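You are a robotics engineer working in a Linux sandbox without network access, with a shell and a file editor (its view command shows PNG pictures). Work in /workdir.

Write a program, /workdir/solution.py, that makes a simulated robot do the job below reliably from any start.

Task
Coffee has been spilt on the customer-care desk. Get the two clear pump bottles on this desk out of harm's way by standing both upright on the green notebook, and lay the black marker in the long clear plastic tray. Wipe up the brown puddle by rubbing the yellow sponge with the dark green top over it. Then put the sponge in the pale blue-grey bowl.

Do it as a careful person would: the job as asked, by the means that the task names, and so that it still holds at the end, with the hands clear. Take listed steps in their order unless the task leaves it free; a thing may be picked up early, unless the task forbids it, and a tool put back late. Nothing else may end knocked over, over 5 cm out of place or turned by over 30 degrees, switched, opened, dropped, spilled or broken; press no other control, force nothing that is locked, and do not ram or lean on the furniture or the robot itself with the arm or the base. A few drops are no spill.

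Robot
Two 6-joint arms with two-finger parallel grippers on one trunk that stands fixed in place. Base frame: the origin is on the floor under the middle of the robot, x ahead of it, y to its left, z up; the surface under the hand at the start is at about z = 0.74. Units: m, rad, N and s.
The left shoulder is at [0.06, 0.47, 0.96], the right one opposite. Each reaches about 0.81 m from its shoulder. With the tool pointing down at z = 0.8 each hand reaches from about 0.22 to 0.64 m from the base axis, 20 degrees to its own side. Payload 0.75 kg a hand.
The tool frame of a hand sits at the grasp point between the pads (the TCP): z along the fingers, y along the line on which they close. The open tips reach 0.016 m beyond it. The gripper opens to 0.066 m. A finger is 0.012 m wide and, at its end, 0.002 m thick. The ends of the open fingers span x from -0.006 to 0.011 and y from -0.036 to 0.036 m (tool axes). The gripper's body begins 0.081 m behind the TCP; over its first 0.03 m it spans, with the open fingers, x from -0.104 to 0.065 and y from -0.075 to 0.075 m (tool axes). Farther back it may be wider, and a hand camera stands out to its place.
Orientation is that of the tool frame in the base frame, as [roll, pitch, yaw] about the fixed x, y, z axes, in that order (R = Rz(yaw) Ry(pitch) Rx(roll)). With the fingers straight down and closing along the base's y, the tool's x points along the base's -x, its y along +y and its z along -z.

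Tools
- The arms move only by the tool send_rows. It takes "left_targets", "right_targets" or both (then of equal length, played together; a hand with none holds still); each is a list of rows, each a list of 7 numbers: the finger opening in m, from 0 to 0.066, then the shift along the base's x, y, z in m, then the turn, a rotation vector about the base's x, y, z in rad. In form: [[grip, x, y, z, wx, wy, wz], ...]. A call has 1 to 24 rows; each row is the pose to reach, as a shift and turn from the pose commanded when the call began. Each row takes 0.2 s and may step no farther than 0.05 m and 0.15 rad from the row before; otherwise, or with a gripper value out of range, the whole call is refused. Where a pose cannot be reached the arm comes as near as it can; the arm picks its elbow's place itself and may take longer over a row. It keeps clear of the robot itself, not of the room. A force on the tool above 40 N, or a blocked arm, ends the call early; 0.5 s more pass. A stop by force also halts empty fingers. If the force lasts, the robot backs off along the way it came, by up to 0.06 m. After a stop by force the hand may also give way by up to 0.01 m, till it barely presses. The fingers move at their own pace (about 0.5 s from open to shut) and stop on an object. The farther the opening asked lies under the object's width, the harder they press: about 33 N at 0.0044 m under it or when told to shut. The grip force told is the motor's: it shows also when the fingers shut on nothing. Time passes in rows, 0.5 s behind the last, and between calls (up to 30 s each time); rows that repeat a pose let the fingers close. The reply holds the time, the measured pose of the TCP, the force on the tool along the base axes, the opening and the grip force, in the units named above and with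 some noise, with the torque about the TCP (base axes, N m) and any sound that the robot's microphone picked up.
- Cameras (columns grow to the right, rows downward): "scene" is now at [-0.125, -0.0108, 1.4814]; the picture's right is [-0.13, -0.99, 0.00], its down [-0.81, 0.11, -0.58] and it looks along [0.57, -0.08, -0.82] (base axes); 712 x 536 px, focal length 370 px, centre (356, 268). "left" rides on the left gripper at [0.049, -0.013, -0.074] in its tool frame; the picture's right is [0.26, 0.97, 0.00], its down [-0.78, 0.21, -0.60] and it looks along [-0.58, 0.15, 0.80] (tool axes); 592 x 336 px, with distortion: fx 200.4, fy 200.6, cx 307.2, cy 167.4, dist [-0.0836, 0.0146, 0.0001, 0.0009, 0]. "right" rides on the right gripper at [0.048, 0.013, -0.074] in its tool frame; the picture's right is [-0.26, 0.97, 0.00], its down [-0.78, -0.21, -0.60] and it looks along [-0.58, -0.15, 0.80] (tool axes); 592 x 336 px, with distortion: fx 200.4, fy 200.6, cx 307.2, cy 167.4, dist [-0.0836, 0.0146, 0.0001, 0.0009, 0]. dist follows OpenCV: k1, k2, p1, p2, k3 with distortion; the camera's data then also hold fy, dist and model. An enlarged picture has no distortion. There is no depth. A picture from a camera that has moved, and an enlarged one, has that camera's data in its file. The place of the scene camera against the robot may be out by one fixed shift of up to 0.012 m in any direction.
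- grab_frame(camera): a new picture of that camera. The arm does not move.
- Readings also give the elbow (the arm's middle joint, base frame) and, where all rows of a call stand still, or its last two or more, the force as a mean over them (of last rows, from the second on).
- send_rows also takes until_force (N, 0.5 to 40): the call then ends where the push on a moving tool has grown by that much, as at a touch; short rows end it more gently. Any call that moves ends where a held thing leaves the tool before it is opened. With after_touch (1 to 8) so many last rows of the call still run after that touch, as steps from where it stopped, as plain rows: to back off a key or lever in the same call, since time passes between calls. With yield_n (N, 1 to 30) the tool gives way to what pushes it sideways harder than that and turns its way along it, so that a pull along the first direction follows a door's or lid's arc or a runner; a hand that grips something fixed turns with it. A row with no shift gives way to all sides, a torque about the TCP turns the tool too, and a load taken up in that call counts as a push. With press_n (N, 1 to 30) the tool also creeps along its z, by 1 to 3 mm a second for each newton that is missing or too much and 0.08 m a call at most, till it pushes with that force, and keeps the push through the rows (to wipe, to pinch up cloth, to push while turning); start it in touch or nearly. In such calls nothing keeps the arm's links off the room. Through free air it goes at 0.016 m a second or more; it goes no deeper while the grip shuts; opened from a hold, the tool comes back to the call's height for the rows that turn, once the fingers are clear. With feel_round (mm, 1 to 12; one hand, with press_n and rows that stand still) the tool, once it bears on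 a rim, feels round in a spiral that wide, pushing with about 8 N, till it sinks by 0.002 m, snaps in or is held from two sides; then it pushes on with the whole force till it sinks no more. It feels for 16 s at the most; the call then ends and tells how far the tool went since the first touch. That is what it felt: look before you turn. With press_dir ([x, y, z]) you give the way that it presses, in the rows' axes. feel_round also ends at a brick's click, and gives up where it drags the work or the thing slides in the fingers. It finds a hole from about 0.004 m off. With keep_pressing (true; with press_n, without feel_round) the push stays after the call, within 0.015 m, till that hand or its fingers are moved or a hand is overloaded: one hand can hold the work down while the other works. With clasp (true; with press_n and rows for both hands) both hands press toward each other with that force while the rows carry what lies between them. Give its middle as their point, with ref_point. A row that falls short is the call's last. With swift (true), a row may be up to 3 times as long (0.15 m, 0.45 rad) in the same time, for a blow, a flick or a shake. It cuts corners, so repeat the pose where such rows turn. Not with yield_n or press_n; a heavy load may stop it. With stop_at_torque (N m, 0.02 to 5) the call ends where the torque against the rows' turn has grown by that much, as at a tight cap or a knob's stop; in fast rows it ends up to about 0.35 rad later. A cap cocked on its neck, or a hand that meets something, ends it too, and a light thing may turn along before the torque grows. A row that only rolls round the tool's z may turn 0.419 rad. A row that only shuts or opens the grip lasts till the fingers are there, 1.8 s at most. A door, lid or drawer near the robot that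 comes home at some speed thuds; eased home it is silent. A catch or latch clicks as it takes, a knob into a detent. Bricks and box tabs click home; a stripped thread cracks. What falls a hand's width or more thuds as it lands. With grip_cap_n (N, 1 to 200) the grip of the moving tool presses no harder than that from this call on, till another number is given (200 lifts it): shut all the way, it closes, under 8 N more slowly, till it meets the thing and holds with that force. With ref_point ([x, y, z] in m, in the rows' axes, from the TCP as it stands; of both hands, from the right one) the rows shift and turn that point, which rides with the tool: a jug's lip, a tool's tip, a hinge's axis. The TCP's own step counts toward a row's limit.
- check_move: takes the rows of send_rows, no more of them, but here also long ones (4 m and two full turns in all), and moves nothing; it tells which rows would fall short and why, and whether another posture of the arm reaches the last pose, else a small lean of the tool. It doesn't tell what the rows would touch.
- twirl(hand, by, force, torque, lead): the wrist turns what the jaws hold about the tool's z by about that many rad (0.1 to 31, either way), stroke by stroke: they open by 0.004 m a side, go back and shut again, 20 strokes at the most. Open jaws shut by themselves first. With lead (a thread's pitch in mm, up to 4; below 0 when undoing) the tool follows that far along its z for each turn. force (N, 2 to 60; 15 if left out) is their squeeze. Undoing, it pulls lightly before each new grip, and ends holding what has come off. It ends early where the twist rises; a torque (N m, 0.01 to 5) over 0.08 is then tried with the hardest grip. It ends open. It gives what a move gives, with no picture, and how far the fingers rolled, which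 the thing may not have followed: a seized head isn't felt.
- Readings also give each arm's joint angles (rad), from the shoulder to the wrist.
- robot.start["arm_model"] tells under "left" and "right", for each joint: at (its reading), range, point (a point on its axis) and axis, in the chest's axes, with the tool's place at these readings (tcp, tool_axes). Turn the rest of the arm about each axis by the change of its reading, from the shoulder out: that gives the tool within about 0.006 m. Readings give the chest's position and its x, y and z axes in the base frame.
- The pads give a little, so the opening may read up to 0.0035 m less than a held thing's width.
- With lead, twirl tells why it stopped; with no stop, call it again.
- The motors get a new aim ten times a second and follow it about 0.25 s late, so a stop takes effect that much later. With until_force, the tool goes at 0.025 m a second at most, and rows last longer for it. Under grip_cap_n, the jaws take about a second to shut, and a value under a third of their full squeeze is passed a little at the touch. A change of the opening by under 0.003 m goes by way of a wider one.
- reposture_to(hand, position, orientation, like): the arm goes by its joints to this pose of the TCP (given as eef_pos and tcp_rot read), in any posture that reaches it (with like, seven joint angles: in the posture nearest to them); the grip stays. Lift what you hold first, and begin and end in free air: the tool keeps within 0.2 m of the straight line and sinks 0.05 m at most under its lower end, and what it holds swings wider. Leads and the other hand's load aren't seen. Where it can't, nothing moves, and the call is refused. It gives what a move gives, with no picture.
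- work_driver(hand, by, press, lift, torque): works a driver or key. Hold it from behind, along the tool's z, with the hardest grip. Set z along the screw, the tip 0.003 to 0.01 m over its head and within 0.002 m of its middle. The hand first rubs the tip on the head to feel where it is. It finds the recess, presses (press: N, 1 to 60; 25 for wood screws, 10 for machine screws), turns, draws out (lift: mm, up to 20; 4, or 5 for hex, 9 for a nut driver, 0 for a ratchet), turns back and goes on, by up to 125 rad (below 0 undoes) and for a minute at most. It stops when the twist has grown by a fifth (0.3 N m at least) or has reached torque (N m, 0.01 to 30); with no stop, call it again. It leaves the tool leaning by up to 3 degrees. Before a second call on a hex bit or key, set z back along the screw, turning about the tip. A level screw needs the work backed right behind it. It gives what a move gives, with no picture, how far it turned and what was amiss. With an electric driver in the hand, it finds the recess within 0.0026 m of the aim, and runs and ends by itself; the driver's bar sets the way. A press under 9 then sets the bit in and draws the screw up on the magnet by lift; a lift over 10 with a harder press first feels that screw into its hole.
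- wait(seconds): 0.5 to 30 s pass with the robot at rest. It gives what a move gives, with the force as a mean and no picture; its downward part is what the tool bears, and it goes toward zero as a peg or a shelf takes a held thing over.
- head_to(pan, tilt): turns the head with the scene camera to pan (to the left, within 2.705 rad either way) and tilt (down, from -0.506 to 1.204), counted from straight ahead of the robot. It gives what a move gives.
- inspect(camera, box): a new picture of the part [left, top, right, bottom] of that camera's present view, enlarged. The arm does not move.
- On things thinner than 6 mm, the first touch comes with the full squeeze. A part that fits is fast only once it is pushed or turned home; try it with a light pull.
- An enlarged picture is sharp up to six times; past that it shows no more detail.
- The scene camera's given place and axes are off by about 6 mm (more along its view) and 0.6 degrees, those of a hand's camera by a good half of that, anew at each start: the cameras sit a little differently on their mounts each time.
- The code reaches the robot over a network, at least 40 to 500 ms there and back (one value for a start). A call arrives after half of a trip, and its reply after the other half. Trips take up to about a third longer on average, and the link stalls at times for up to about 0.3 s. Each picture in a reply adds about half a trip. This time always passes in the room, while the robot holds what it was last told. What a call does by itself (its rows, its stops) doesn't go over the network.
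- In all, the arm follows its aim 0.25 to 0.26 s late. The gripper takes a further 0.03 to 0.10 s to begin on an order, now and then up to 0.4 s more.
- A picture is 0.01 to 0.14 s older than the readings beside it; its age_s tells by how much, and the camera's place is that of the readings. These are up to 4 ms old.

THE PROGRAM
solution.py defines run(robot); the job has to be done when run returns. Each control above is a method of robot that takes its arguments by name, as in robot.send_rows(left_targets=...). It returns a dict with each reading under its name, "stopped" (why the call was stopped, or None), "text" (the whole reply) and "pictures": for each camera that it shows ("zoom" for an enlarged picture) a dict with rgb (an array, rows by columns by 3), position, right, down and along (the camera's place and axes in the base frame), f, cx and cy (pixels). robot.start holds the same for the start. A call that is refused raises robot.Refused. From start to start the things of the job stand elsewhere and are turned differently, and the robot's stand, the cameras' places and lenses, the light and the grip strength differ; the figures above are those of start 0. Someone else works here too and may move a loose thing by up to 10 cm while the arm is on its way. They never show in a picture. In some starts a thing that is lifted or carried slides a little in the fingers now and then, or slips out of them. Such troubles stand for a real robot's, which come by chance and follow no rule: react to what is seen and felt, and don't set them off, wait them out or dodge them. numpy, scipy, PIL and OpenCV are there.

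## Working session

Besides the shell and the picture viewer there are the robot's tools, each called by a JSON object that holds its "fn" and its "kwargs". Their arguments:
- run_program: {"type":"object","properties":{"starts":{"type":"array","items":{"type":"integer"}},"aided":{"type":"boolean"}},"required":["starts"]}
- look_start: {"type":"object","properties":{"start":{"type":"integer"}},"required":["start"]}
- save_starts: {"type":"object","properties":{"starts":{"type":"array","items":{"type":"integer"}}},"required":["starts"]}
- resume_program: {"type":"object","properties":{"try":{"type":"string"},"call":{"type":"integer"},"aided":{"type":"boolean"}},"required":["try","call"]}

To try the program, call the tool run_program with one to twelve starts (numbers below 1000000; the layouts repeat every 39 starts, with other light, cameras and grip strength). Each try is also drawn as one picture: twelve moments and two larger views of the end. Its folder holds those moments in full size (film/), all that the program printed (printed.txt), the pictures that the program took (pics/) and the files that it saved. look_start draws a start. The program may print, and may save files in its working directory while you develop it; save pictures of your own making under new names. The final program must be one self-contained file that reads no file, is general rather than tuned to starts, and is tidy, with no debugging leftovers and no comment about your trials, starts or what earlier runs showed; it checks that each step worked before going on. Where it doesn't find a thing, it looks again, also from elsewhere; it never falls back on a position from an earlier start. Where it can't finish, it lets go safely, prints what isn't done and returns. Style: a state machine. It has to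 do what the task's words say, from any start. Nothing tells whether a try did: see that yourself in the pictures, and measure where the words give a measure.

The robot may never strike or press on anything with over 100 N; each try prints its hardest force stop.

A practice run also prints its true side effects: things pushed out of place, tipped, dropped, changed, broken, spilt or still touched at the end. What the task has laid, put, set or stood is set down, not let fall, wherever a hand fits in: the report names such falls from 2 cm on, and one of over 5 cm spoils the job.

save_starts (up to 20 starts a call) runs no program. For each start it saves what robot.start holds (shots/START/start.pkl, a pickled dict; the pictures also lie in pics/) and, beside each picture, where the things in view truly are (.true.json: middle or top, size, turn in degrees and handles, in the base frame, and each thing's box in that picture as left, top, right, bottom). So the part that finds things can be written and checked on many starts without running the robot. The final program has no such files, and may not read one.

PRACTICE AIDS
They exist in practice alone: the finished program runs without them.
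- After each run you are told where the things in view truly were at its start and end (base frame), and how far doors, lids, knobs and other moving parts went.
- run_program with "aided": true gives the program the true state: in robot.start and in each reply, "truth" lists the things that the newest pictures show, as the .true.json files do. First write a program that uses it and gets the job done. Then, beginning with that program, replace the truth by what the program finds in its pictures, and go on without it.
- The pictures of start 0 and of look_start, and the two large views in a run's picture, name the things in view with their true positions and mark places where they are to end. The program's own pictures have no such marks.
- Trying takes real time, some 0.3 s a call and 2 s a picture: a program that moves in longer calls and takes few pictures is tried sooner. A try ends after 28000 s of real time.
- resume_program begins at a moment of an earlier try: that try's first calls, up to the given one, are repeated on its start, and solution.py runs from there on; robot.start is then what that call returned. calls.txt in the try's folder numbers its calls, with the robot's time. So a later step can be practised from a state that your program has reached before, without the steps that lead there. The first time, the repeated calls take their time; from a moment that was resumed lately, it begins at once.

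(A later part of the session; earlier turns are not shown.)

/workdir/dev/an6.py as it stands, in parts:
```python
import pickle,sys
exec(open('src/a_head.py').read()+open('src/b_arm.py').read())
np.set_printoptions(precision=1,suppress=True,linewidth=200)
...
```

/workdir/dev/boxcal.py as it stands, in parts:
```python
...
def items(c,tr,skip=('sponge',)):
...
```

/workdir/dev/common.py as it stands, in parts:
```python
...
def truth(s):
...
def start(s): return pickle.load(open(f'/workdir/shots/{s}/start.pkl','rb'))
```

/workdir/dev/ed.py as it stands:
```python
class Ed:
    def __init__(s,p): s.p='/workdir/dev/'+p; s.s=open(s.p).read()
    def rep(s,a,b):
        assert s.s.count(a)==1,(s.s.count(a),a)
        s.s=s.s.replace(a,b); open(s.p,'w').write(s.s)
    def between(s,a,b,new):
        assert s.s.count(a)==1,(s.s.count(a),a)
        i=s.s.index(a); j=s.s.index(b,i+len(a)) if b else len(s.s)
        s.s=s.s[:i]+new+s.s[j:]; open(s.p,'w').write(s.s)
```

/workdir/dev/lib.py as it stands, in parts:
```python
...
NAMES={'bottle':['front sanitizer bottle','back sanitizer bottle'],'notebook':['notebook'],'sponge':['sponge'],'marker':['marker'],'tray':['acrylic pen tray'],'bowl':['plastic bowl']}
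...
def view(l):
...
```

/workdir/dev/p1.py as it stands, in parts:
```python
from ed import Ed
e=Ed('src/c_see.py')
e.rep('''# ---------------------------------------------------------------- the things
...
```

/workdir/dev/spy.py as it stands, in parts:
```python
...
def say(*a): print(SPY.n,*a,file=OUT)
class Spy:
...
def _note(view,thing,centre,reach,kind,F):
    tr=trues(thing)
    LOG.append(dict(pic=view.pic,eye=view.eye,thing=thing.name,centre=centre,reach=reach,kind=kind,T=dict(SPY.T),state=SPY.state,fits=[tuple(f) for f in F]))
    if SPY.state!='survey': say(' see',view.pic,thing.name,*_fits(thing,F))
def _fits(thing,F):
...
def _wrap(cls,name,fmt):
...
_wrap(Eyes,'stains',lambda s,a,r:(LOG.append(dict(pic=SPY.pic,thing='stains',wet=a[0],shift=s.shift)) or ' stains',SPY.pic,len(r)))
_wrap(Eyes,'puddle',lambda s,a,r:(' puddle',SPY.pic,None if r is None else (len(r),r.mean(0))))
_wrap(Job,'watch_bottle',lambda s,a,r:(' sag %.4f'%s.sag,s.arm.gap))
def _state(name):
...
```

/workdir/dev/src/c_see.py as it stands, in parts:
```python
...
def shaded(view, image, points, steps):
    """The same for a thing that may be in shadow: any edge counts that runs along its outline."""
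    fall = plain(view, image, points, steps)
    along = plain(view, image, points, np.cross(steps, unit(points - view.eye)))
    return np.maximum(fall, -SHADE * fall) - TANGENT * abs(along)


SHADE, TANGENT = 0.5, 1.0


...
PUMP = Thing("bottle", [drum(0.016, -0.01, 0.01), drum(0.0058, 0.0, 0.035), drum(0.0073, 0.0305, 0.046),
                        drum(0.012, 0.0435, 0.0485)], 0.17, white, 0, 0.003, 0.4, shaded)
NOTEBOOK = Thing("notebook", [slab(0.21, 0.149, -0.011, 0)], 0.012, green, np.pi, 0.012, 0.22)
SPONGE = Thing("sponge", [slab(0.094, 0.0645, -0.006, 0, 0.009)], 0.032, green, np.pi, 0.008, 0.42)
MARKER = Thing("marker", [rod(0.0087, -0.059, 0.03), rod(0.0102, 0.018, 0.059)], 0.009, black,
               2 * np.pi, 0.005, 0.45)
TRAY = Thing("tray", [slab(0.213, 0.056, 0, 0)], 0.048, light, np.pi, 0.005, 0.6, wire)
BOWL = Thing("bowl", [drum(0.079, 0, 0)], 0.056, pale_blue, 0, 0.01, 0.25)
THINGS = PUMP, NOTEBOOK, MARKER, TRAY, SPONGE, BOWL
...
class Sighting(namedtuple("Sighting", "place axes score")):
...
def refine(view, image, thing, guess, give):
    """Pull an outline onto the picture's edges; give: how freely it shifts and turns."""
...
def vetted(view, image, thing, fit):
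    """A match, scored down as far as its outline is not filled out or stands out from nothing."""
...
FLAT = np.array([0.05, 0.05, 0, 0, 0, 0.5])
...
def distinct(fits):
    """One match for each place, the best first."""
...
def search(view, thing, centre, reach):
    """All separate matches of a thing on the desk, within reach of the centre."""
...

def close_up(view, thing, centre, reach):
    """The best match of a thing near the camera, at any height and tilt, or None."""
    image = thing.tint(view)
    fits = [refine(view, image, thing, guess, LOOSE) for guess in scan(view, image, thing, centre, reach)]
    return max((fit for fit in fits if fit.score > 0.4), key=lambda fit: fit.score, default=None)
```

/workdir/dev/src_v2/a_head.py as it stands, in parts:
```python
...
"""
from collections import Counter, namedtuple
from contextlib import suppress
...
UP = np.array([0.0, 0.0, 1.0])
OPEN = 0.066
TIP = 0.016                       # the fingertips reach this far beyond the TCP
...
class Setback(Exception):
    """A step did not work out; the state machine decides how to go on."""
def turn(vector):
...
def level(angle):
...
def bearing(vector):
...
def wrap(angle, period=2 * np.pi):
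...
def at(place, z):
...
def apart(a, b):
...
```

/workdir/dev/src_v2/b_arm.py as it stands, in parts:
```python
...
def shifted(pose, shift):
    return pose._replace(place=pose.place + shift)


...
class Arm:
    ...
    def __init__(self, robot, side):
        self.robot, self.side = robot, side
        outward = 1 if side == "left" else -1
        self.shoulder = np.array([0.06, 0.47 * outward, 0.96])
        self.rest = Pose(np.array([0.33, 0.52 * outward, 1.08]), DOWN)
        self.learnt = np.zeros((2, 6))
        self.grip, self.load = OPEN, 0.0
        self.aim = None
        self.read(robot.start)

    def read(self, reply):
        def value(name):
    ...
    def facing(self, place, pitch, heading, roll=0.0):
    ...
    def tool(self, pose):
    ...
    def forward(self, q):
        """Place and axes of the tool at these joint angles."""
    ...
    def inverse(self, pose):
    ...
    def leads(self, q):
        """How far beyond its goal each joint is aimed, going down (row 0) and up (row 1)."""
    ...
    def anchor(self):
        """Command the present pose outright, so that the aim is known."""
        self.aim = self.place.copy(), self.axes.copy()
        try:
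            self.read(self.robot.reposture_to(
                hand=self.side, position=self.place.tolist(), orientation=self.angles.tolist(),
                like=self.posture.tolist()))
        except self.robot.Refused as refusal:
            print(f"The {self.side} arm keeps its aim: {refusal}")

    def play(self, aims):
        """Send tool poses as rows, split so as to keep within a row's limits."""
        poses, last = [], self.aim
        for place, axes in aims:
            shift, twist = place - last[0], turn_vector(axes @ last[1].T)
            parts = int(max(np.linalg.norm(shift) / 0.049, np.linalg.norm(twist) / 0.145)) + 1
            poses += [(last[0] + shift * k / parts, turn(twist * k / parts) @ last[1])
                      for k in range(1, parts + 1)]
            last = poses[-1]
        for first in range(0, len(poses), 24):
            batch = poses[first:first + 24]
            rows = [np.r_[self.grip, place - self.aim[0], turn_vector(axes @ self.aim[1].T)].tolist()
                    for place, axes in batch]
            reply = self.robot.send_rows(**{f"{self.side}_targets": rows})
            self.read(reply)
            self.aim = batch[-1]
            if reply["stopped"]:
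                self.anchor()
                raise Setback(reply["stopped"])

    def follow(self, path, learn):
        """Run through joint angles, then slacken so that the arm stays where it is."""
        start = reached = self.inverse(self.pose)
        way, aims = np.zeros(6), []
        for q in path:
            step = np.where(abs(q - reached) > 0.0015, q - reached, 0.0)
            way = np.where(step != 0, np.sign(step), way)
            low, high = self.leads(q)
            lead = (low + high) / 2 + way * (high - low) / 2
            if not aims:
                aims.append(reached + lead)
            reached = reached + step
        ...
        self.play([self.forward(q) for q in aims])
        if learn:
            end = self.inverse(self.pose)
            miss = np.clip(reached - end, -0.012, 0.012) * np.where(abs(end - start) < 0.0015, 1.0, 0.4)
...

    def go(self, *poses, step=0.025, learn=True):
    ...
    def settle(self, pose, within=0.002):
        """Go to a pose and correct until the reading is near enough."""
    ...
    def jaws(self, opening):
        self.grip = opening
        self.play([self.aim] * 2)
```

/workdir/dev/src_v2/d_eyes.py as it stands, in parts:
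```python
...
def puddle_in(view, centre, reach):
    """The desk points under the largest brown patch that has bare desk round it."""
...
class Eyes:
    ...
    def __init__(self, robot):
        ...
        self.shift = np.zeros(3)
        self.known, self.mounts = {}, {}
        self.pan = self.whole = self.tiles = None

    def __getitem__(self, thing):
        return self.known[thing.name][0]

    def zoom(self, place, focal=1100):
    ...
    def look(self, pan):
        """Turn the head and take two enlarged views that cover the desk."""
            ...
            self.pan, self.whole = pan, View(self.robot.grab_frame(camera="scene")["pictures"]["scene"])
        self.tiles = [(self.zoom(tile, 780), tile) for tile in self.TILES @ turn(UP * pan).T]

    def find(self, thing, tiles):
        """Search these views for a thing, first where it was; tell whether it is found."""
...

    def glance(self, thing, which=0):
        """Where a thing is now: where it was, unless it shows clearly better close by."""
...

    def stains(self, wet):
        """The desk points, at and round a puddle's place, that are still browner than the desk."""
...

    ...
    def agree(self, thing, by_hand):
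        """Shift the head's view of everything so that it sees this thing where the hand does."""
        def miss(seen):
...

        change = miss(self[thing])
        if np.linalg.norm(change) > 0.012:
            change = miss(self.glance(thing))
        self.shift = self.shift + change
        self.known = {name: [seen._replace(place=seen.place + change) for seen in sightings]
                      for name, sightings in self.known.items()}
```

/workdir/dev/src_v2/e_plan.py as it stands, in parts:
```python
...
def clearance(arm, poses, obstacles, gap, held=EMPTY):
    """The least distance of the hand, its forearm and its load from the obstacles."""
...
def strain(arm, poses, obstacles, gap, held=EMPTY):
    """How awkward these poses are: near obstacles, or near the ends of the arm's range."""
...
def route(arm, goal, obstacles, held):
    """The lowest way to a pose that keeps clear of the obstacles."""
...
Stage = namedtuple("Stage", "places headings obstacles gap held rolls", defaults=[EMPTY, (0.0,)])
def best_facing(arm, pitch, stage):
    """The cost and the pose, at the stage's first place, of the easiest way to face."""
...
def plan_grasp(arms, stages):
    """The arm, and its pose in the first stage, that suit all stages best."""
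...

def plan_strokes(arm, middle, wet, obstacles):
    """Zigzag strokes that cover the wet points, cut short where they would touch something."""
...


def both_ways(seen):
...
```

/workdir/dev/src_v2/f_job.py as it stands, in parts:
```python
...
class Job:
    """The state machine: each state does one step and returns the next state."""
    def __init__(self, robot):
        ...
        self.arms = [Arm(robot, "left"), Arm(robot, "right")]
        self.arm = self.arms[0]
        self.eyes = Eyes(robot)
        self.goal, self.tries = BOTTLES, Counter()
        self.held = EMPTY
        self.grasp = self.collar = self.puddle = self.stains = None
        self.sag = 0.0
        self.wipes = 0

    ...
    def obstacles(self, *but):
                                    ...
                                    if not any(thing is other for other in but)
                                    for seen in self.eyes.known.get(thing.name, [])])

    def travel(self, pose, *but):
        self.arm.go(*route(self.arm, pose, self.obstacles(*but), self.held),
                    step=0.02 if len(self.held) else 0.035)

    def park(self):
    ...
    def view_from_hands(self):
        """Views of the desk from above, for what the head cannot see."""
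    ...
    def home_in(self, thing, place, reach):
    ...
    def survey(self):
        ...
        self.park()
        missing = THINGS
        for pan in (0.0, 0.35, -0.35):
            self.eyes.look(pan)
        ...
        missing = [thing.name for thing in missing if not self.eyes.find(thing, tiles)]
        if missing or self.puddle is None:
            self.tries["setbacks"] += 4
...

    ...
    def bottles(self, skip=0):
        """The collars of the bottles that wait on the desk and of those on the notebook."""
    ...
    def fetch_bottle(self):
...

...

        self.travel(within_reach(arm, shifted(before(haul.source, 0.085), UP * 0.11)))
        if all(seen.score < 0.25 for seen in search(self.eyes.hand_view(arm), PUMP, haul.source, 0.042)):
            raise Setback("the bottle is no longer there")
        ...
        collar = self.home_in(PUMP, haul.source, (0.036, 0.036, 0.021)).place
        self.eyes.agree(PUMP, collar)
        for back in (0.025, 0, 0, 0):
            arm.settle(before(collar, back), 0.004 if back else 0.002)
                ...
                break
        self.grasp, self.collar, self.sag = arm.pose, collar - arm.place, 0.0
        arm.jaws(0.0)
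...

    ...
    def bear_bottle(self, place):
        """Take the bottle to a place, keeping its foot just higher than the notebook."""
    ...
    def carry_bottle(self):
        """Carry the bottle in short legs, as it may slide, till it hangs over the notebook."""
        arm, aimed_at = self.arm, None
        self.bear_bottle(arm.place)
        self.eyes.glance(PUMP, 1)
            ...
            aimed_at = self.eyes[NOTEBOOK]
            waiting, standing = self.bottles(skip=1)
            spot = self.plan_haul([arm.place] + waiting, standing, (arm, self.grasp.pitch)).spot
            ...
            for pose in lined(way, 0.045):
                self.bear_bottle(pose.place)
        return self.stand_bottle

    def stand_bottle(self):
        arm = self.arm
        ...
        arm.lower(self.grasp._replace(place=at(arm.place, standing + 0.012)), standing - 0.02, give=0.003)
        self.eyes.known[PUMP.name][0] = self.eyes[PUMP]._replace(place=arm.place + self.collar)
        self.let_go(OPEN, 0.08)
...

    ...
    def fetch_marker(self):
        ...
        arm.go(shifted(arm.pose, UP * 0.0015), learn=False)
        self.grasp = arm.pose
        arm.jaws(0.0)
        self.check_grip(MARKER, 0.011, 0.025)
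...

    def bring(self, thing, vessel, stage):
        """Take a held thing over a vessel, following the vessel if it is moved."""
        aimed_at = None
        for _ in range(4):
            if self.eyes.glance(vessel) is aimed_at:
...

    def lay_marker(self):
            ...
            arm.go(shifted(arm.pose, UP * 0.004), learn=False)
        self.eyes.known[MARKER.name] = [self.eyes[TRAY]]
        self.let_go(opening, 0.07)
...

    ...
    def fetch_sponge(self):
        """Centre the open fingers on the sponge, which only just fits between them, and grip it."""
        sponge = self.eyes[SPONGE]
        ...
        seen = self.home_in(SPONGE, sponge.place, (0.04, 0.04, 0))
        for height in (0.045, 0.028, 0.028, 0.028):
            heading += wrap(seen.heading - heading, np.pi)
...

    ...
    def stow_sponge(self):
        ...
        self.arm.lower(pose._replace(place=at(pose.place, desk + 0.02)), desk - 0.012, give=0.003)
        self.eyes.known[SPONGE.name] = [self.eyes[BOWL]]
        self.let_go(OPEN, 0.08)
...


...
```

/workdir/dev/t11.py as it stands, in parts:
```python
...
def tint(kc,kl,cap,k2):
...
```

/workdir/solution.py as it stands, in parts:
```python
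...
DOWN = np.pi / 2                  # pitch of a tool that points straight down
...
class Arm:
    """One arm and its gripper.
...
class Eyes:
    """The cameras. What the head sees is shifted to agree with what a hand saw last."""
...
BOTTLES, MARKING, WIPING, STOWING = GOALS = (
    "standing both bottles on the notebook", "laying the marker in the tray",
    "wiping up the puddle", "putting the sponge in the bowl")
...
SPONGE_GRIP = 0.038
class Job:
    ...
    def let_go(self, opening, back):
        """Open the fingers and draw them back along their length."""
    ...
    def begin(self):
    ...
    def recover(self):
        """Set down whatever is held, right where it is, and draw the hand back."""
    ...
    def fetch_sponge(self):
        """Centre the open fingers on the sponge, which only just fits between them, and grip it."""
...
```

```bash
cd /workdir/dev; cat > p2.py <<'EOF'
from ed import Ed
e=Ed('src/a_head.py')
e.rep('Counter, namedtuple','Counter, namedtuple')
e=Ed('src/c_see.py')
e.rep('''-SHADE * fall) - TANGENT * abs(along)


SHADE, TANGENT = 0.5, 1.0
''','''-0.3 * fall) - abs(along)
''')
e.rep('''def close_up(''','''def resight(view, thing, before, reach, others):
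    """Where a thing is now: where it was, unless it shows clearly better within reach."""
    image = thing.tint(view)
    stays = vetted(view, image, thing, refine(view, image, thing, before, FLAT / 100)).score
    for seen in search(view, thing, before.place, reach):
        taken = any(apart(seen.place, other.place) < 0.045 for other in others if other is not before)
        if seen.score > max(stays + 0.12, 0.6 * thing.least) and not taken:
            half_turns = round(wrap(seen.heading - before.heading) / np.pi)
            return seen._replace(axes=turn(UP * np.pi * half_turns * (thing.period == np.pi)) @ seen.axes)
    return before._replace(score=stays)


def close_up(''')

e=Ed('src/d_eyes.py')
e.rep('''        self.known, self.mounts = {}, {}
        self.pan = self.whole = self.tiles = None

    def __getitem__(self, thing):
        return self.known[thing.name][0]
''','''        self.known = {thing.name: [] for thing in THINGS}
        self.mounts = {}
        self.pan = self.whole = None

    def __getitem__(self, thing):
        return self.known[thing.name][0]

    def __setitem__(self, thing, seen):
        self.known[thing.name][0] = seen
''')
e.rep('''        self.tiles = [(self.zoom(tile, 780), tile)''','''        return [(self.zoom(tile, 780), tile)''')
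e.between('    def find(self','    def stains(','''    def find(self, thing, tiles, least=0.0):
        """Search these views for a thing, first where it was; tell whether it is found."""
        count, known = 2 if thing is PUMP else 1, self.known[thing.name]
        found = distinct(resight(view, thing, seen, 0.02, known) for seen in known for view, _ in tiles)
        found = [seen for seen in found if seen.score > 0.15 * thing.least]
        if sum(seen.score > 0.75 for seen in found) < count:
            least = max(least, thing.least, *(seen.score + 0.12 for seen in found[count - 1:]))
            found += [fit for view, tile in tiles for fit in search(view, thing, tile, 0.32) if fit.score > least]
        self.known[thing.name] = distinct(found)[:count]
        return len(self.known[thing.name]) == count

    def moved(self, thing, which=0, reach=0.125):
        """Look at a thing again; tell whether it is now elsewhere."""
        known = self.known[thing.name]
        before = known[which]
        known[which] = resight(self.zoom(before.place), thing, before, reach, known)
        return known[which].place is not before.place

''')
e.rep('''        if np.linalg.norm(change) > 0.012:
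            change = miss(self.glance(thing))
        self.shift = self.shift + change
        self.known = {name: [seen._replace(place=seen.place + change) for seen in sightings]
                      for name, sightings in self.known.items()}
''','''        if np.linalg.norm(change) > 0.012 and self.moved(thing, reach=0.05):
            change = miss(self[thing])
        if np.linalg.norm(self.shift + change) < 0.035:
            self.shift = self.shift + change
            for known in self.known.values():
                known[:] = [seen._replace(place=seen.place + change) for seen in known]
''')

e=Ed('src/b_arm.py')
e.rep('''        self.aim = None
''','''        self.aim, self.adrift = None, False
''')
e.rep('''        self.aim = self.place.copy(), self.axes.copy()
        try:
            self.read(self.robot.reposture_to(
                hand=self.side, position=self.place.tolist(), orientation=self.angles.tolist(),
                like=self.posture.tolist()))
        except self.robot.Refused as refusal:
            print(f"The {self.side} arm keeps its aim: {refusal}")
''','''        self.aim = self.place, self.axes
        self.read(self.robot.reposture_to(hand=self.side, position=self.place.tolist(),
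                                          orientation=self.angles.tolist(), like=self.posture.tolist()))

    def infer_aim(self):
        """Reckon the aim from where the arm rests, as a stop leaves it unknown."""
        q = self.inverse(self.pose)
        place, axes = self.forward(q + self.leads(q).mean(0))
        self.aim = place, axes @ self.tool(self.pose).T @ self.axes
''')
e.rep('''                self.anchor()
                raise''','''                self.adrift = True
                self.infer_aim()
                raise''')
e.rep('''        if learn:
            end =''','''        if learn and self.adrift:
            self.adrift = False
            self.infer_aim()
        elif learn:
            end =''')
e.rep('''        self.play([self.aim] * 2)
''','''        with suppress(Setback):
            self.play([self.aim] * 2)
''')
e.rep('''        self.read(robot.start)
''','''        self.read(robot.start)
        self.infer_aim()
''')
e.rep('''        self.aim, self.adrift = None, False
''','''        self.adrift = False
''')

e=Ed('src/e_plan.py')
e.rep('''def plan_strokes(''','''def straddle(arm, top, side):
    """A way down over the sponge: the finger on this side goes first and nudges it under the gap."""
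    heading, way = arm.heading(top), []
    for aside, height, lean in STRADDLE:
        tip = top.place + side * (OPEN / 2 + aside) * level(heading + np.pi / 2) + UP * height
        place = tip - arm.tool(top._replace(roll=-side * lean)) @ [0.003, side * OPEN / 2, TIP]
        way.append(arm.facing(place, top.pitch, heading, -side * lean))
    return way


STRADDLE = [(0.007, 0.01, 0.25), (0.007, -0.008, 0.25), (-0.002, -0.008, 0.25), (-0.009, -0.008, 0), (-0.009, -0.02, 0)]


def plan_strokes(''')

e=Ed('src/f_job.py')
e.rep("self.eyes.known.get(thing.name, [])])","self.eyes.known[thing.name]])")
e.rep('''        self.arm.go(*route(self.arm, pose, self.obstacles(*but), self.held),
                    step=0.02 if len(self.held) else 0.035)
''','''        arm, obstacles = self.arm, self.obstacles(*but)
        if clearance(arm, [pose], obstacles, arm.gap, self.held) < -0.004:
            raise Setback("there is no room for the hand")
        arm.go(*route(arm, pose, obstacles, self.held), step=0.02 if len(self.held) else 0.035)
''')
e.between('''        missing = THINGS
''','''        if missing or self.puddle''','''        missing, tiles = THINGS, []
        for pan in (0.0, 0.35, -0.35):
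            tiles += self.eyes.look(pan)
            missing = [thing for thing in missing if not self.eyes.find(thing, tiles)]
            if self.puddle is None:
                patches = [puddle_in(view, tile, 0.3) for view, tile in tiles]
                self.puddle = max((wet - self.eyes.shift for wet in patches if wet is not None),
                                  key=len, default=None)
            if not missing and self.puddle is not None:
                return self.decide
        tiles += self.view_from_hands()
        missing = [thing.name for thing in missing if not self.eyes.find(thing, tiles, 0.6)]
''')
e.rep('''        self.eyes.agree(PUMP, collar)
''','')
e.rep('''        self.grasp, self.collar, self.sag = arm''','''        self.eyes.agree(PUMP, collar)
        self.grasp, self.collar, self.sag = arm''')
e.rep("seen.score < 0.25 for","seen.score < 0.2 for")
e.between('''        arm, aimed_at = self.arm, None
''','''            waiting, standing = self.bottles(skip''','''        arm = self.arm
        self.bear_bottle(arm.place)
        self.eyes.moved(PUMP, 1)
        self.eyes.moved(NOTEBOOK)
        for _ in range(3):
''')
e.rep('''                self.bear_bottle(pose.place)
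''','''                self.bear_bottle(pose.place)
            if not self.eyes.moved(NOTEBOOK):
                break
''')
e.rep("self.eyes.known[PUMP.name][0] = self.eyes[PUMP]._","self.eyes[PUMP] = self.eyes[PUMP]._")
e.between('''        aimed_at = None
''','''        return pose
''','''        self.eyes.moved(vessel)
        for _ in range(3):
            _, pose = best_facing(self.arm, self.grasp.pitch, stage())
            self.travel(pose, thing)
            if not self.eyes.moved(vessel):
                break
''')
e.rep("self.eyes.known[MARKER.name] = [self.eyes[TRAY]]","self.eyes[MARKER] = self.eyes[TRAY]")
e.rep("self.eyes.known[SPONGE.name] = [self.eyes[BOWL]]","self.eyes[SPONGE] = self.eyes[BOWL]")
e.rep('''Centre the open fingers on the sponge, which''','''Work the open fingers over the sponge, which''')
e.between('''        for height in (0.045, 0.028, 0.028, 0.028):''','''        self.grasp = arm.pose
        arm.jaws(SPONGE''','''        for height in (0.045, 0.03):
            heading += wrap(seen.heading - heading, np.pi)
            arm.settle(arm.facing(seen.place + UP * height, pose.pitch, heading), 0.004)
            seen = self.home_in(SPONGE, seen.place, (0.016, 0.016, 0))
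        self.eyes.agree(SPONGE, at(seen.place, sponge.place[2]))
        top = arm.facing(seen.place, pose.pitch, heading + wrap(seen.heading - heading, np.pi))
        way = min((straddle(arm, top, side) for side in (1, -1)),
                  key=lambda way: strain(arm, way, pick.obstacles, OPEN))
        arm.settle(way[0])
        arm.go(*way[1:], step=0.005, learn=False)
''')
EOF
python p2.py; cat > t14.py <<'EOF'
from lib import *
class R: start=start(0); Refused=KeyError
for s in range(39):
    J=Job(R); T=truth(s)
    if 'acrylic pen tray' not in T: continue
    S=lambda n,d=0:Sighting(np.array(T[n]['centre']),turn(UP*np.radians(T[n].get('yaw',0)+d)),1)
    k=np.array(T['sponge']['corners']); d=max(k[1]-k[0],k[2]-k[1],key=lambda d:np.hypot(*d[:2])); sp=S('sponge',np.degrees(bearing(d)))
    J.eyes.known.update(notebook=[S('notebook',90)],bowl=[S('plastic bowl')],tray=[S('acrylic pen tray')],sponge=[sp],bottle=[S(n) for n in NAMES['bottle']])
    ob=J.obstacles(SPONGE,NOTEBOOK)
    c,arm,p=plan_grasp(J.arms,[Stage([at(sp.place,z) for z in (.768,.83)],both_ways(sp),ob,OPEN)])
    top=p._replace(place=at(sp.place,.772)); W=[straddle(arm,top,sd) for sd in(1,-1)]
    print(s,arm.side[0],'c%.1f p%.0f s%.0f'%(c,np.degrees(p.pitch),np.degrees(p.swing)),*['%.1f/%.0f'%(strain(arm,w,ob,OPEN),1000*clearance(arm,w,ob,OPEN)) for w in W],end=' | ' if s%3<2 else '\n')
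print(T['sponge'])
EOF
python t14.py; grep -n "STATE fetch_sponge" -A22 ../runs/013_start2/out.txt | head -26 | cut -c1-170
```

```text
0 r c0.3 p90 s-72 0.0/26 0.0/23 | 1 r c0.5 p90 s-56 239.2/24 1.3/18 | 2 l c0.0 p90 s5 0.0/53 0.0/35
3 r c0.2 p90 s-63 0.0/53 0.0/44 | 4 l c0.2 p90 s48 0.0/35 0.0/39 | 5 r c0.2 p90 s-70 0.0/25 0.2/19
7 r c2.2 p90 s-53 6.3/5 7.2/1 | 8 r c0.3 p90 s-89 0.0/31 0.0/31
9 r c4.4 p90 s-45 8.3/-1 12.8/-7 | 10 l c0.1 p90 s35 0.0/26 0.0/27 | 11 r c0.1 p90 s-14 2.3/10 0.1/20
12 r c0.2 p90 s-68 0.0/24 0.0/26 | 13 r c0.1 p90 s-18 2.1/10 0.1/20 | 14 l c2.6 p90 s-18 6.7/1 18.7/-13
15 l c0.2 p90 s-49 0.1/20 2.7/9 | 16 r c0.2 p90 s-30 0.3/18 0.2/18 | 17 r c0.1 p90 s35 0.0/40 0.0/43
18 r c1.4 p90 s11 12.9/-7 3.6/7 | 19 r c1.0 p80 s154 0.0/24 0.8/15 | 20 r c0.3 p90 s-85 0.0/58 0.0/54
21 r c4.5 p90 s-51 9.1/-2 13.6/-8 | 22 r c0.2 p90 s-53 0.2/45 0.0/36 | 23 r c0.1 p90 s31 0.0/22 0.0/42
24 l c1.5 p90 s-9 3.9/6 13.5/-7 | 25 r c0.0 p90 s10 3.1/8 0.2/18 | 26 l c0.2 p90 s-71 0.0/50 0.0/36
27 r c0.3 p90 s-27 18.8/42 0.4/34 | 28 r c0.3 p90 s-56 0.0/22 0.0/21 | 29 l c0.3 p90 s-82 1.3/13 1.4/12
30 r c0.1 p90 s33 0.1/19 0.0/38 | 31 l c0.0 p90 s12 0.0/30 0.3/17 | 32 r c0.2 p90 s-57 123.0/40 0.1/31
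33 l c0.4 p90 s-113 5.7/33 0.0/34 | 34 l c0.3 p90 s83 0.0/50 0.0/42 | 35 r c0.0 p90 s11 0.0/47 0.0/68
36 l c0.2 p90 s66 0.0/35 0.0/34 | 37 r c0.1 p90 s42 0.0/48 5.5/48 | 38 r c0.1 p90 s22 3.0/8 0.1/19
{'name': 'sponge', 'centre': [0.282, -0.055, 0.756], 'corners': [[0.307, -0.103, 0.743], [0.316, -0.014, 0.743], [0.257, -0.007, 0.743], [0.248, -0.096, 0.769]], 'top_z': 0.772, 'box': [351, 281, 394, 314]}
199:137 STATE fetch_sponge t=245 cpu 34
200-139   go r [0.3206 0.0094 0.86  ] p70 s62 n3 err [-1.   1.9  0.2] F [-5.8, -8.3, -2.0] gap 0.0655 0.1
201-140  see 140:right sponge 0.81 [0.3104 0.023  0.7721] h126 tilt0.8 [ 0.  7. 16.]
202-141   go r [0.3104 0.023  0.8171] p70 s63 n1 err [ 1.1  0.5 -0.5] F [5.3, 8.6, -1.5] gap 0.0655 0.2
203-142  see 142:right sponge 0.75 [0.3091 0.0228 0.772 ] h126 tilt0.4 [-1.  7. 16.]
204-143   go r [0.3091 0.0228 0.8   ] p70 s63 n1 err [-0.4  1.  -0.3] F [0.3, 2.6, -1.9] gap 0.0655 0.0
205-144  see 144:right sponge 0.79 [0.3084 0.023  0.772 ] h126 tilt0.5 [-2.  7. 16.]
206-144  shift [-0.0033  0.0049  0.    ] mounts {'left': (np.float64(0.64), array([ 0.0029, -0.0003, -0.0016])), 'right': (np.float64(0.65), array([-0.0012, -0.0049,  0.0
207-145   go r [0.3084 0.023  0.768 ] p70 s63 n1 err [-0.2  2.   3.7] F [5.1, 8.7, 1.1] gap 0.0658 0.6
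208-146 TEXT stopped in row 2 (right hand): the held thing left the tool; the commanded pose is now the measured one
209-147 SETBACK Setback('stopped in row 2 (right hand): the held thing left the tool; the commanded pose is now the measured one')
210-147 STATE recover t=268 cpu 35
211-148   go r [0.3063 0.0257 0.7724] p69 s62 n1 err [1.9 1.4 4.7] F [1.5, 2.1, -3.9] gap 0.035 7.0
212-149  jaws 0.066 gap 0.0659 1.2
213-150 MOVED sponge [0.31, 0.018, 0.764] [0.32, 0.022, 0.756] None
214-150   go r [0.3221 0.0071 0.8432] p69 s61 n1 err [ 3.5  2.8 10.6] F [4.2, 6.0, -1.8] gap 0.0658 0.1
215-150 STATE survey t=274 cpu 35
216-152   go r [ 0.33 -0.52  1.08] p90 s0 n3 err [ 1.3  4.3 12.8] F [-5.9, 0.3, -6.1] gap 0.0658 0.2
217-154  find bottle True 0.69 0.49 [0.363  0.3061 0.91  ] h30 tilt0.0 [ 12.  12. -16.]
218-154  find notebook True 0.49 [0.3696 0.2521 0.752 ] h125 tilt0.0 [ 7. 10.  6.]
219-154  find marker True 0.88 [ 0.404  -0.3209  0.749 ] h177 tilt0.0 [-7.  9. -4.]
220-154  find tray True 0.92 [ 0.3995 -0.3196  0.788 ] h-1 tilt0.0 [-2.  9. 24.]
221-154  find sponge True 0.96 [0.3179 0.0288 0.772 ] h118 tilt0.0 [-2.  7. 16.]
--
224:154 STATE fetch_sponge t=282 cpu 38
225-156   go r [0.3226 0.02   0.86  ] p70 s56 n3 err [ 1.8  3.6 12.4] F [2.3, 3.4, 0.4] gap 0.0658 0.1
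```

```bash
cd /workdir/dev; python - <<'EOF'
from ed import Ed
e=Ed('spy.py')
e.rep("_wrap(Eyes,'puddle',lambda s,a,r:(' puddle',SPY.pic,None if r is None else (len(r),r.mean(0))))\n","""_pud=puddle_in
def puddle_in(*a): r=_pud(*a); say(' puddle',a[0].pic,None if r is None else (len(r),r.mean(0))); return r
_wrap(Eyes,'moved',lambda s,a,r:(' moved',a[0].name,r,*_fits(a[0],s.known[a[0].name])))
""")
e.rep("if SPY.state!='survey': say(' see'","if SPY.state!='survey' and 'zoom' not in view.pic: say(' see'")
EOF
cat > probe1.py <<'EOF'

def sp(tag):
    t=SPY.T['sponge']; k=np.array(t['corners']); d=max(k[1]-k[0],k[2]-k[1],key=lambda d:np.hypot(*d[:2]))
    say('SP',tag,t['centre'],'top',t['top_z'],'z',k[:,2],'h%.0f'%np.degrees(bearing(d))); return Sighting(at(t['centre'],.772),turn(UP*bearing(d)),1)
OFF=[0,0,0]; _str=straddle
def straddle(arm,top,side):
    return _str(arm,top._replace(place=top.place+side*OFF[0]*level(arm.heading(top)+np.pi/2)+UP*OFF[1],swing=top.swing+OFF[2]),side)
_pg=plan_grasp; LEAN=[0]
def plan_grasp(arms,stages):
    c,a,p=_pg(arms,stages[:1]); return c,a,best_facing(a,DOWN-LEAN[0],stages[0])[1]
Eyes.agree=lambda *a:None
_jaws=Arm.jaws
def jaws(s,o):
    if o==SPONGE_GRIP: SPY.grab_frame(camera=s.side); sp('entered')
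    _jaws(s,o)
Arm.jaws=jaws
def run(robot):
    global SPY
    SPY=Spy(robot); J=Job(SPY); T=SPY.T; J.begin(); J.goal=STOWING
    S=lambda n,d=0:Sighting(np.array(T[n]['centre']),turn(UP*np.radians(T[n].get('yaw',0)+d)),1)
    J.eyes.known.update(notebook=[S('notebook',90)],bowl=[S('plastic bowl')],tray=[S('acrylic pen tray')],bottle=[S(n) for n in ('front sanitizer bottle','back sanitizer bottle')])
    home=sp('start')
    for v in [(0,0,0,0),(0,0,0,.35),(.004,0,0,0),(-.004,0,0,0),(0,.004,0,0),(0,-.004,0,.35),(0,0,.1,0),(.007,0,0,0)]:
        OFF[:]=v[:3]; LEAN[0]=v[3]; say('VARIANT',v); J.eyes.known['sponge']=[sp('before')]
        try:
            J.fetch_sponge(); a=J.arm; SPY.state='wipe'; SPY.grab_frame(camera=a.side); sp('lifted')
            p=a.facing(at(home.place,a.place[2]),a.pose.pitch,a.heading(a.pose)); a.go(p,p._replace(place=at(p.place,J.grasp.place[2])),step=.01,learn=False); J.let_go(OPEN,.08)
        except Setback as e: say('SETBACK',e); J.recover()
        SPY.grab_frame(camera=J.arm.side)
        if SPY.T['sponge']['top_z']>.79: sp('TIPPED'); break
EOF
cat src/*.py spy.py probe1.py > ../solution.py
```

```text
(no output)
```

{"fn": "run_program", "kwargs": {"starts": [2,3,17,26], "aided": true}}

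```text
start 2: the program crashed; ended at 11 s after 6 calls; force stops 0; side effects: sponge was laid on the spill, not wiped over it; picture: runs/014_start2/film.png
truly, at the start (base frame, m): front sanitizer bottle middle [0.546, 0.078, 0.835], turned 77.0 degrees; notebook middle [0.363, 0.242, 0.746], turned 35.0 degrees; back sanitizer bottle middle [0.574, -0.08, 0.831], turned -122.0 degrees; marker middle [0.48, -0.233, 0.749], turned -180.0 degrees; acrylic pen tray top [0.402, -0.33, 0.743], turned 180.0 degrees; sponge middle [0.31, 0.016, 0.756]; plastic bowl middle [0.342, -0.167, 0.768], turned 8.0 degrees; back sanitizer bottle pump middle [0.572, -0.084, 0.942], slid to -0.0 (shut 0.0, open 0.013); acrylic pen tray middle [0.402, -0.33, 0.764], turned 180.0 degrees; marker cap middle [0.479, -0.281, 0.75], turned -180.0 degrees; mug middle [0.59, 0.73, 0.787], turned 20.0 degrees; front sanitizer bottle pump middle [0.548, 0.074, 0.95], slid to -0.0 (shut 0.0, open 0.013); control key middle [0.591, -0.334, 0.754], slid to 0.0 (shut 0.0, open 0.003); caps key middle [0.616, -0.306, 0.756], slid to 0.0 (shut 0.0, open 0.003); shift key middle [0.609, -0.324, 0.755], slid to 0.0 (shut 0.0, open 0.003); tab key middle [0.625, -0.289, 0.757], slid to 0.0 (shut 0.0, open 0.003)
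truly, at the end (base frame, m): front sanitizer bottle middle [0.546, 0.078, 0.835], turned 77.0 degrees; notebook middle [0.363, 0.242, 0.746], turned 35.0 degrees; back sanitizer bottle middle [0.574, -0.08, 0.831], turned -122.0 degrees; marker middle [0.48, -0.233, 0.749], turned -180.0 degrees; acrylic pen tray top [0.402, -0.33, 0.743], turned 180.0 degrees; sponge middle [0.31, 0.016, 0.756]; plastic bowl middle [0.342, -0.167, 0.768], turned 8.0 degrees; acrylic pen tray middle [0.402, -0.33, 0.764], turned 180.0 degrees; ticket card middle [0.57, 0.42, 0.74], turned -87.0 degrees; marker cap middle [0.479, -0.281, 0.75], turned -180.0 degrees; mug middle [0.59, 0.73, 0.787], turned 20.0 degrees
truly, parts that move: back sanitizer bottle pump slides from 0 (shut) to 13 (open) mm: -0 at the start, -0 to -0 on the way, -0 at the end; front sanitizer bottle pump slides from 0 (shut) to 13 (open) mm: -0 at the start, -0 to -0 on the way, -0 at the end; control key slides from 0 (shut) to 3 (open) mm: 0 at the start, 0 to 0 on the way, 0 at the end; caps key slides from 0 (shut) to 3 (open) mm: 0 at the start, 0 to 0 on the way, 0 at the end; shift key slides from 0 (shut) to 3 (open) mm: 0 at the start, 0 to 0 on the way, 0 at the end; tab key slides from 0 (shut) to 3 (open) mm: 0 at the start, 0 to 0 on the way, 0 at the end; tick key slides from 0 (shut) to 3 (open) mm: 0 at the start, 0 to 0 on the way, 0 at the end
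Traceback (most recent call last):
  File "solution.py", line 1300, in run
    J.fetch_sponge(); a=J.arm; SPY.state='wipe'; SPY.grab_frame(camera=a.side); sp('lifted')
    ~~~~~~~~~~~~~~^^
  File "solution.py", line 1266, in f
    try: return g(s)
                ~^^^
  File "solution.py", line 1156, in fetch_sponge
    _, arm, pose = plan_grasp(self.arms, [pick, self.over_bowl()] + [self.over_puddle()] * (self.goal == WIPING))
                                                                     ~~~~~~~~~~~~~~~~^^
  File "solution.py", line 1144, in over_puddle
    places = [at(self.wet.mean(0) + 0.025 * level(way), 0.766) for way in ANY_WAY[::4]]
                 ^^^^^^^^
  File "solution.py", line 966, in wet
    return self.puddle + self.eyes.shift
           ~~~~~~~~~~~~^~~~~~~~~~~~~~~~~
TypeError: unsupported operand type(s) for +: 'NoneType' and 'float'

start 3: the program crashed; ended at 13 s after 7 calls; force stops 0; side effects: sponge was laid on the spill, not wiped over it; picture: runs/014_start3/film.png
truly, at the start (base frame, m): front sanitizer bottle middle [0.559, -0.025, 0.835], turned -22.0 degrees; notebook middle [0.352, 0.15, 0.746], turned -32.0 degrees; back sanitizer bottle middle [0.658, -0.102, 0.831], turned 111.0 degrees; marker middle [0.48, -0.333, 0.749], turned -180.0 degrees; acrylic pen tray top [0.402, -0.43, 0.743], turned 180.0 degrees; sponge middle [0.303, -0.072, 0.756]; plastic bowl middle [0.349, -0.262, 0.768], turned 168.0 degrees; front sanitizer bottle pump middle [0.555, -0.027, 0.95], slid to -0.0 (shut 0.0, open 0.013); extension card middle [0.56, 0.16, 0.74], turned -94.0 degrees; acrylic pen tray middle [0.402, -0.43, 0.764], turned 180.0 degrees; back sanitizer bottle pump middle [0.656, -0.098, 0.942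], slid to -0.0 (shut 0.0, open 0.013); marker cap middle [0.479, -0.381, 0.75], turned -180.0 degrees; ticket card middle [0.57, 0.32, 0.74], turned -87.0 degrees; control key middle [0.591, -0.434, 0.754], slid to 0.0 (shut 0.0, open 0.003); caps key middle [0.616, -0.406, 0.756], slid to 0.0 (shut 0.0, open 0.003); shift key middle [0.609, -0.424, 0.755], slid to 0.0 (shut 0.0, open 0.003)
truly, at the end (base frame, m): front sanitizer bottle middle [0.559, -0.025, 0.835], turned -22.0 degrees; notebook middle [0.352, 0.15, 0.746], turned -32.0 degrees; back sanitizer bottle middle [0.658, -0.102, 0.831], turned 111.0 degrees; marker middle [0.48, -0.333, 0.749], turned -180.0 degrees; acrylic pen tray top [0.402, -0.43, 0.743], turned 180.0 degrees; sponge middle [0.303, -0.072, 0.756]; plastic bowl middle [0.349, -0.262, 0.768], turned 168.0 degrees; acrylic pen tray middle [0.402, -0.43, 0.764], turned 180.0 degrees; marker cap middle [0.479, -0.381, 0.75], turned -180.0 degrees; mug middle [0.59, 0.63, 0.787], turned 20.0 degrees; control key middle [0.591, -0.434, 0.754], slid to 0.0 (shut 0.0, open 0.003); function key middle [0.611, -0.448, 0.754], slid to 0.0 (shut 0.0, open 0.003); shift key middle [0.609, -0.424, 0.755], slid to 0.0 (shut 0.0, open 0.003); caps key middle [0.616, -0.406, 0.756], slid to 0.0 (shut 0.0, open 0.003); alt key middle [0.63, -0.461, 0.754], slid to 0.0 (shut 0.0, open 0.003)
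truly, parts that move: front sanitizer bottle pump slides from 0 (shut) to 13 (open) mm: -0 at the start, -0 to -0 on the way, -0 at the end; back sanitizer bottle pump slides from 0 (shut) to 13 (open) mm: -0 at the start, -0 to -0 on the way, -0 at the end; control key slides from 0 (shut) to 3 (open) mm: 0 at the start, 0 to 0 on the way, 0 at the end; caps key slides from 0 (shut) to 3 (open) mm: 0 at the start, 0 to 0 on the way, 0 at the end; shift key slides from 0 (shut) to 3 (open) mm: 0 at the start, 0 to 0 on the way, 0 at the end; tab key slides from 0 (shut) to 3 (open) mm: 0 at the start, 0 to 0 on the way, 0 at the end; function key slides from 0 (shut) to 3 (open) mm: 0 at the start, 0 to 0 on the way, 0 at the end; alt key slides from 0 (shut) to 3 (open) mm: 0 at the start, 0 to 0 on the way, 0 at the end
Traceback (most recent call last):
  File "solution.py", line 1300, in run
    J.fetch_sponge(); a=J.arm; SPY.state='wipe'; SPY.grab_frame(camera=a.side); sp('lifted')
    ~~~~~~~~~~~~~~^^
  File "solution.py", line 1266, in f
    try: return g(s)
                ~^^^
  File "solution.py", line 1156, in fetch_sponge
    _, arm, pose = plan_grasp(self.arms, [pick, self.over_bowl()] + [self.over_puddle()] * (self.goal == WIPING))
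                                                                     ~~~~~~~~~~~~~~~~^^
  File "solution.py", line 1144, in over_puddle
    places = [at(self.wet.mean(0) + 0.025 * level(way), 0.766) for way in ANY_WAY[::4]]
                 ^^^^^^^^
  File "solution.py", line 966, in wet
    return self.puddle + self.eyes.shift
           ~~~~~~~~~~~~^~~~~~~~~~~~~~~~~
TypeError: unsupported operand type(s) for +: 'NoneType' and 'float'

start 17: the program crashed; ended at 10 s after 6 calls; force stops 0; side effects: sponge was laid on the spill, not wiped over it; picture: runs/014_start17/film.png
truly, at the start (base frame, m): front sanitizer bottle middle [0.571, -0.044, 0.835], turned 30.0 degrees; notebook middle [0.366, 0.177, 0.746], turned 33.0 degrees; back sanitizer bottle middle [0.606, -0.139, 0.831], turned 76.0 degrees; marker middle [0.53, -0.333, 0.749], turned -180.0 degrees; acrylic pen tray top [0.452, -0.43, 0.743], turned 180.0 degrees; sponge middle [0.333, -0.121, 0.756]; plastic bowl middle [0.39, -0.26, 0.768], turned 180.0 degrees; back sanitizer bottle pump middle [0.607, -0.135, 0.942], slid to -0.0 (shut 0.0, open 0.013); front sanitizer bottle pump middle [0.57, -0.048, 0.95], slid to -0.0 (shut 0.0, open 0.013); mug middle [0.64, 0.63, 0.787], turned 20.0 degrees; acrylic pen tray middle [0.452, -0.43, 0.764], turned 180.0 degrees; marker cap middle [0.529, -0.381, 0.75], turned -180.0 degrees; coaching phone speaker key middle [0.691, 0.731, 0.78], slid to 0.0 (shut 0.0, open 0.002); coaching phone mute key middle [0.709, 0.731, 0.801], slid to 0.0 (shut 0.0, open 0.002); coaching phone hold key middle [0.727, 0.731, 0.823], slid to 0.0 (shut 0.0, open 0.002); coaching phone hash key middle [0.691, 0.765, 0.78], slid to 0.0 (shut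 0.0, open 0.002)
truly, at the end (base frame, m): front sanitizer bottle middle [0.571, -0.044, 0.835], turned 30.0 degrees; notebook middle [0.366, 0.177, 0.746], turned 33.0 degrees; back sanitizer bottle middle [0.606, -0.139, 0.831], turned 76.0 degrees; marker middle [0.53, -0.333, 0.749], turned -180.0 degrees; acrylic pen tray top [0.452, -0.43, 0.743], turned 180.0 degrees; sponge middle [0.333, -0.121, 0.756]; plastic bowl middle [0.39, -0.26, 0.768], turned 180.0 degrees; acrylic pen tray middle [0.452, -0.43, 0.764], turned 180.0 degrees; marker cap middle [0.529, -0.381, 0.75], turned -180.0 degrees; mug middle [0.64, 0.63, 0.787], turned 20.0 degrees
truly, parts that move: back sanitizer bottle pump slides from 0 (shut) to 13 (open) mm: -0 at the start, -0 to -0 on the way, -0 at the end; front sanitizer bottle pump slides from 0 (shut) to 13 (open) mm: -0 at the start, -0 to -0 on the way, -0 at the end; coaching phone speaker key slides from 0 (shut) to 2 (open) mm: 0 at the start, 0 to 0 on the way, 0 at the end; coaching phone mute key slides from 0 (shut) to 2 (open) mm: 0 at the start, 0 to 0 on the way, 0 at the end; coaching phone hold key slides from 0 (shut) to 2 (open) mm: 0 at the start, 0 to 0 on the way, 0 at the end; coaching phone hash key slides from 0 (shut) to 2 (open) mm: 0 at the start, 0 to 0 on the way, 0 at the end; control key slides from 0 (shut) to 3 (open) mm: 0 at the start, 0 to 0 on the way, 0 at the end; caps key slides from 0 (shut) to 3 (open) mm: 0 at the start, 0 to 0 on the way, 0 at the end
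Traceback (most recent call last):
  File "solution.py", line 1300, in run
    J.fetch_sponge(); a=J.arm; SPY.state='wipe'; SPY.grab_frame(camera=a.side); sp('lifted')
    ~~~~~~~~~~~~~~^^
  File "solution.py", line 1266, in f
    try: return g(s)
                ~^^^
  File "solution.py", line 1156, in fetch_sponge
    _, arm, pose = plan_grasp(self.arms, [pick, self.over_bowl()] + [self.over_puddle()] * (self.goal == WIPING))
                                                                     ~~~~~~~~~~~~~~~~^^
  File "solution.py", line 1144, in over_puddle
    places = [at(self.wet.mean(0) + 0.025 * level(way), 0.766) for way in ANY_WAY[::4]]
                 ^^^^^^^^
  File "solution.py", line 966, in wet
    return self.puddle + self.eyes.shift
           ~~~~~~~~~~~~^~~~~~~~~~~~~~~~~
TypeError: unsupported operand type(s) for +: 'NoneType' and 'float'

start 26: the program crashed; ended at 13 s after 7 calls; force stops 0; side effects: sponge was laid on the spill, not wiped over it; picture: runs/014_start26/film.png
truly, at the start (base frame, m): front sanitizer bottle middle [0.54, 0.081, 0.835], turned 63.0 degrees; notebook middle [0.402, 0.33, 0.746], turned -164.0 degrees; back sanitizer bottle middle [0.63, 0.054, 0.831], turned -74.0 degrees; marker middle [0.48, -0.183, 0.749], turned -180.0 degrees; acrylic pen tray top [0.403, -0.28, 0.743], turned -180.0 degrees; sponge middle [0.31, 0.092, 0.756]; plastic bowl middle [0.356, -0.106, 0.768], turned -12.0 degrees; front sanitizer bottle pump middle [0.541, 0.077, 0.95], slid to -0.0 (shut 0.0, open 0.013); back sanitizer bottle pump middle [0.631, 0.05, 0.942], slid to -0.0 (shut 0.0, open 0.013); acrylic pen tray middle [0.403, -0.28, 0.764], turned -180.0 degrees; marker cap middle [0.479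, -0.23, 0.75], turned -180.0 degrees; extension card middle [0.56, 0.31, 0.74], turned -94.0 degrees; tick key middle [0.632, -0.22, 0.758], slid to 0.0 (shut 0.0, open 0.003); escape key middle [0.644, -0.202, 0.759], slid to 0.0 (shut 0.0, open 0.003); control key middle [0.591, -0.284, 0.754], slid to 0.0 (shut 0.0, open 0.003); tab key middle [0.625, -0.238, 0.757], slid to 0.0 (shut 0.0, open 0.003)
truly, at the end (base frame, m): front sanitizer bottle middle [0.54, 0.081, 0.835], turned 63.0 degrees; notebook middle [0.402, 0.33, 0.746], turned -164.0 degrees; back sanitizer bottle middle [0.63, 0.054, 0.831], turned -74.0 degrees; marker middle [0.48, -0.183, 0.749], turned -180.0 degrees; acrylic pen tray top [0.403, -0.28, 0.743], turned -180.0 degrees; sponge middle [0.31, 0.092, 0.756]; plastic bowl middle [0.356, -0.106, 0.768], turned -12.0 degrees; acrylic pen tray middle [0.403, -0.28, 0.764], turned -180.0 degrees; ticket card middle [0.57, 0.47, 0.74], turned -87.0 degrees
truly, parts that move: front sanitizer bottle pump slides from 0 (shut) to 13 (open) mm: -0 at the start, -0 to -0 on the way, -0 at the end; back sanitizer bottle pump slides from 0 (shut) to 13 (open) mm: -0 at the start, -0 to -0 on the way, -0 at the end; tick key slides from 0 (shut) to 3 (open) mm: 0 at the start, 0 to 0 on the way, 0 at the end; escape key slides from 0 (shut) to 3 (open) mm: 0 at the start, 0 to 0 on the way, 0 at the end; control key slides from 0 (shut) to 3 (open) mm: 0 at the start, 0 to 0 on the way, 0 at the end; tab key slides from 0 (shut) to 3 (open) mm: 0 at the start, 0 to 0 on the way, 0 at the end; caps key slides from 0 (shut) to 3 (open) mm: 0 at the start, 0 to 0 on the way, 0 at the end
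Traceback (most recent call last):
  File "solution.py", line 1300, in run
    J.fetch_sponge(); a=J.arm; SPY.state='wipe'; SPY.grab_frame(camera=a.side); sp('lifted')
    ~~~~~~~~~~~~~~^^
  File "solution.py", line 1266, in f
    try: return g(s)
                ~^^^
  File "solution.py", line 1156, in fetch_sponge
    _, arm, pose = plan_grasp(self.arms, [pick, self.over_bowl()] + [self.over_puddle()] * (self.goal == WIPING))
                                                                     ~~~~~~~~~~~~~~~~^^
  File "solution.py", line 1144, in over_puddle
    places = [at(self.wet.mean(0) + 0.025 * level(way), 0.766) for way in ANY_WAY[::4]]
                 ^^^^^^^^
  File "solution.py", line 966, in wet
    return self.puddle + self.eyes.shift
           ~~~~~~~~~~~~^~~~~~~~~~~~~~~~~
TypeError: unsupported operand type(s) for +: 'NoneType' and 'float'
```

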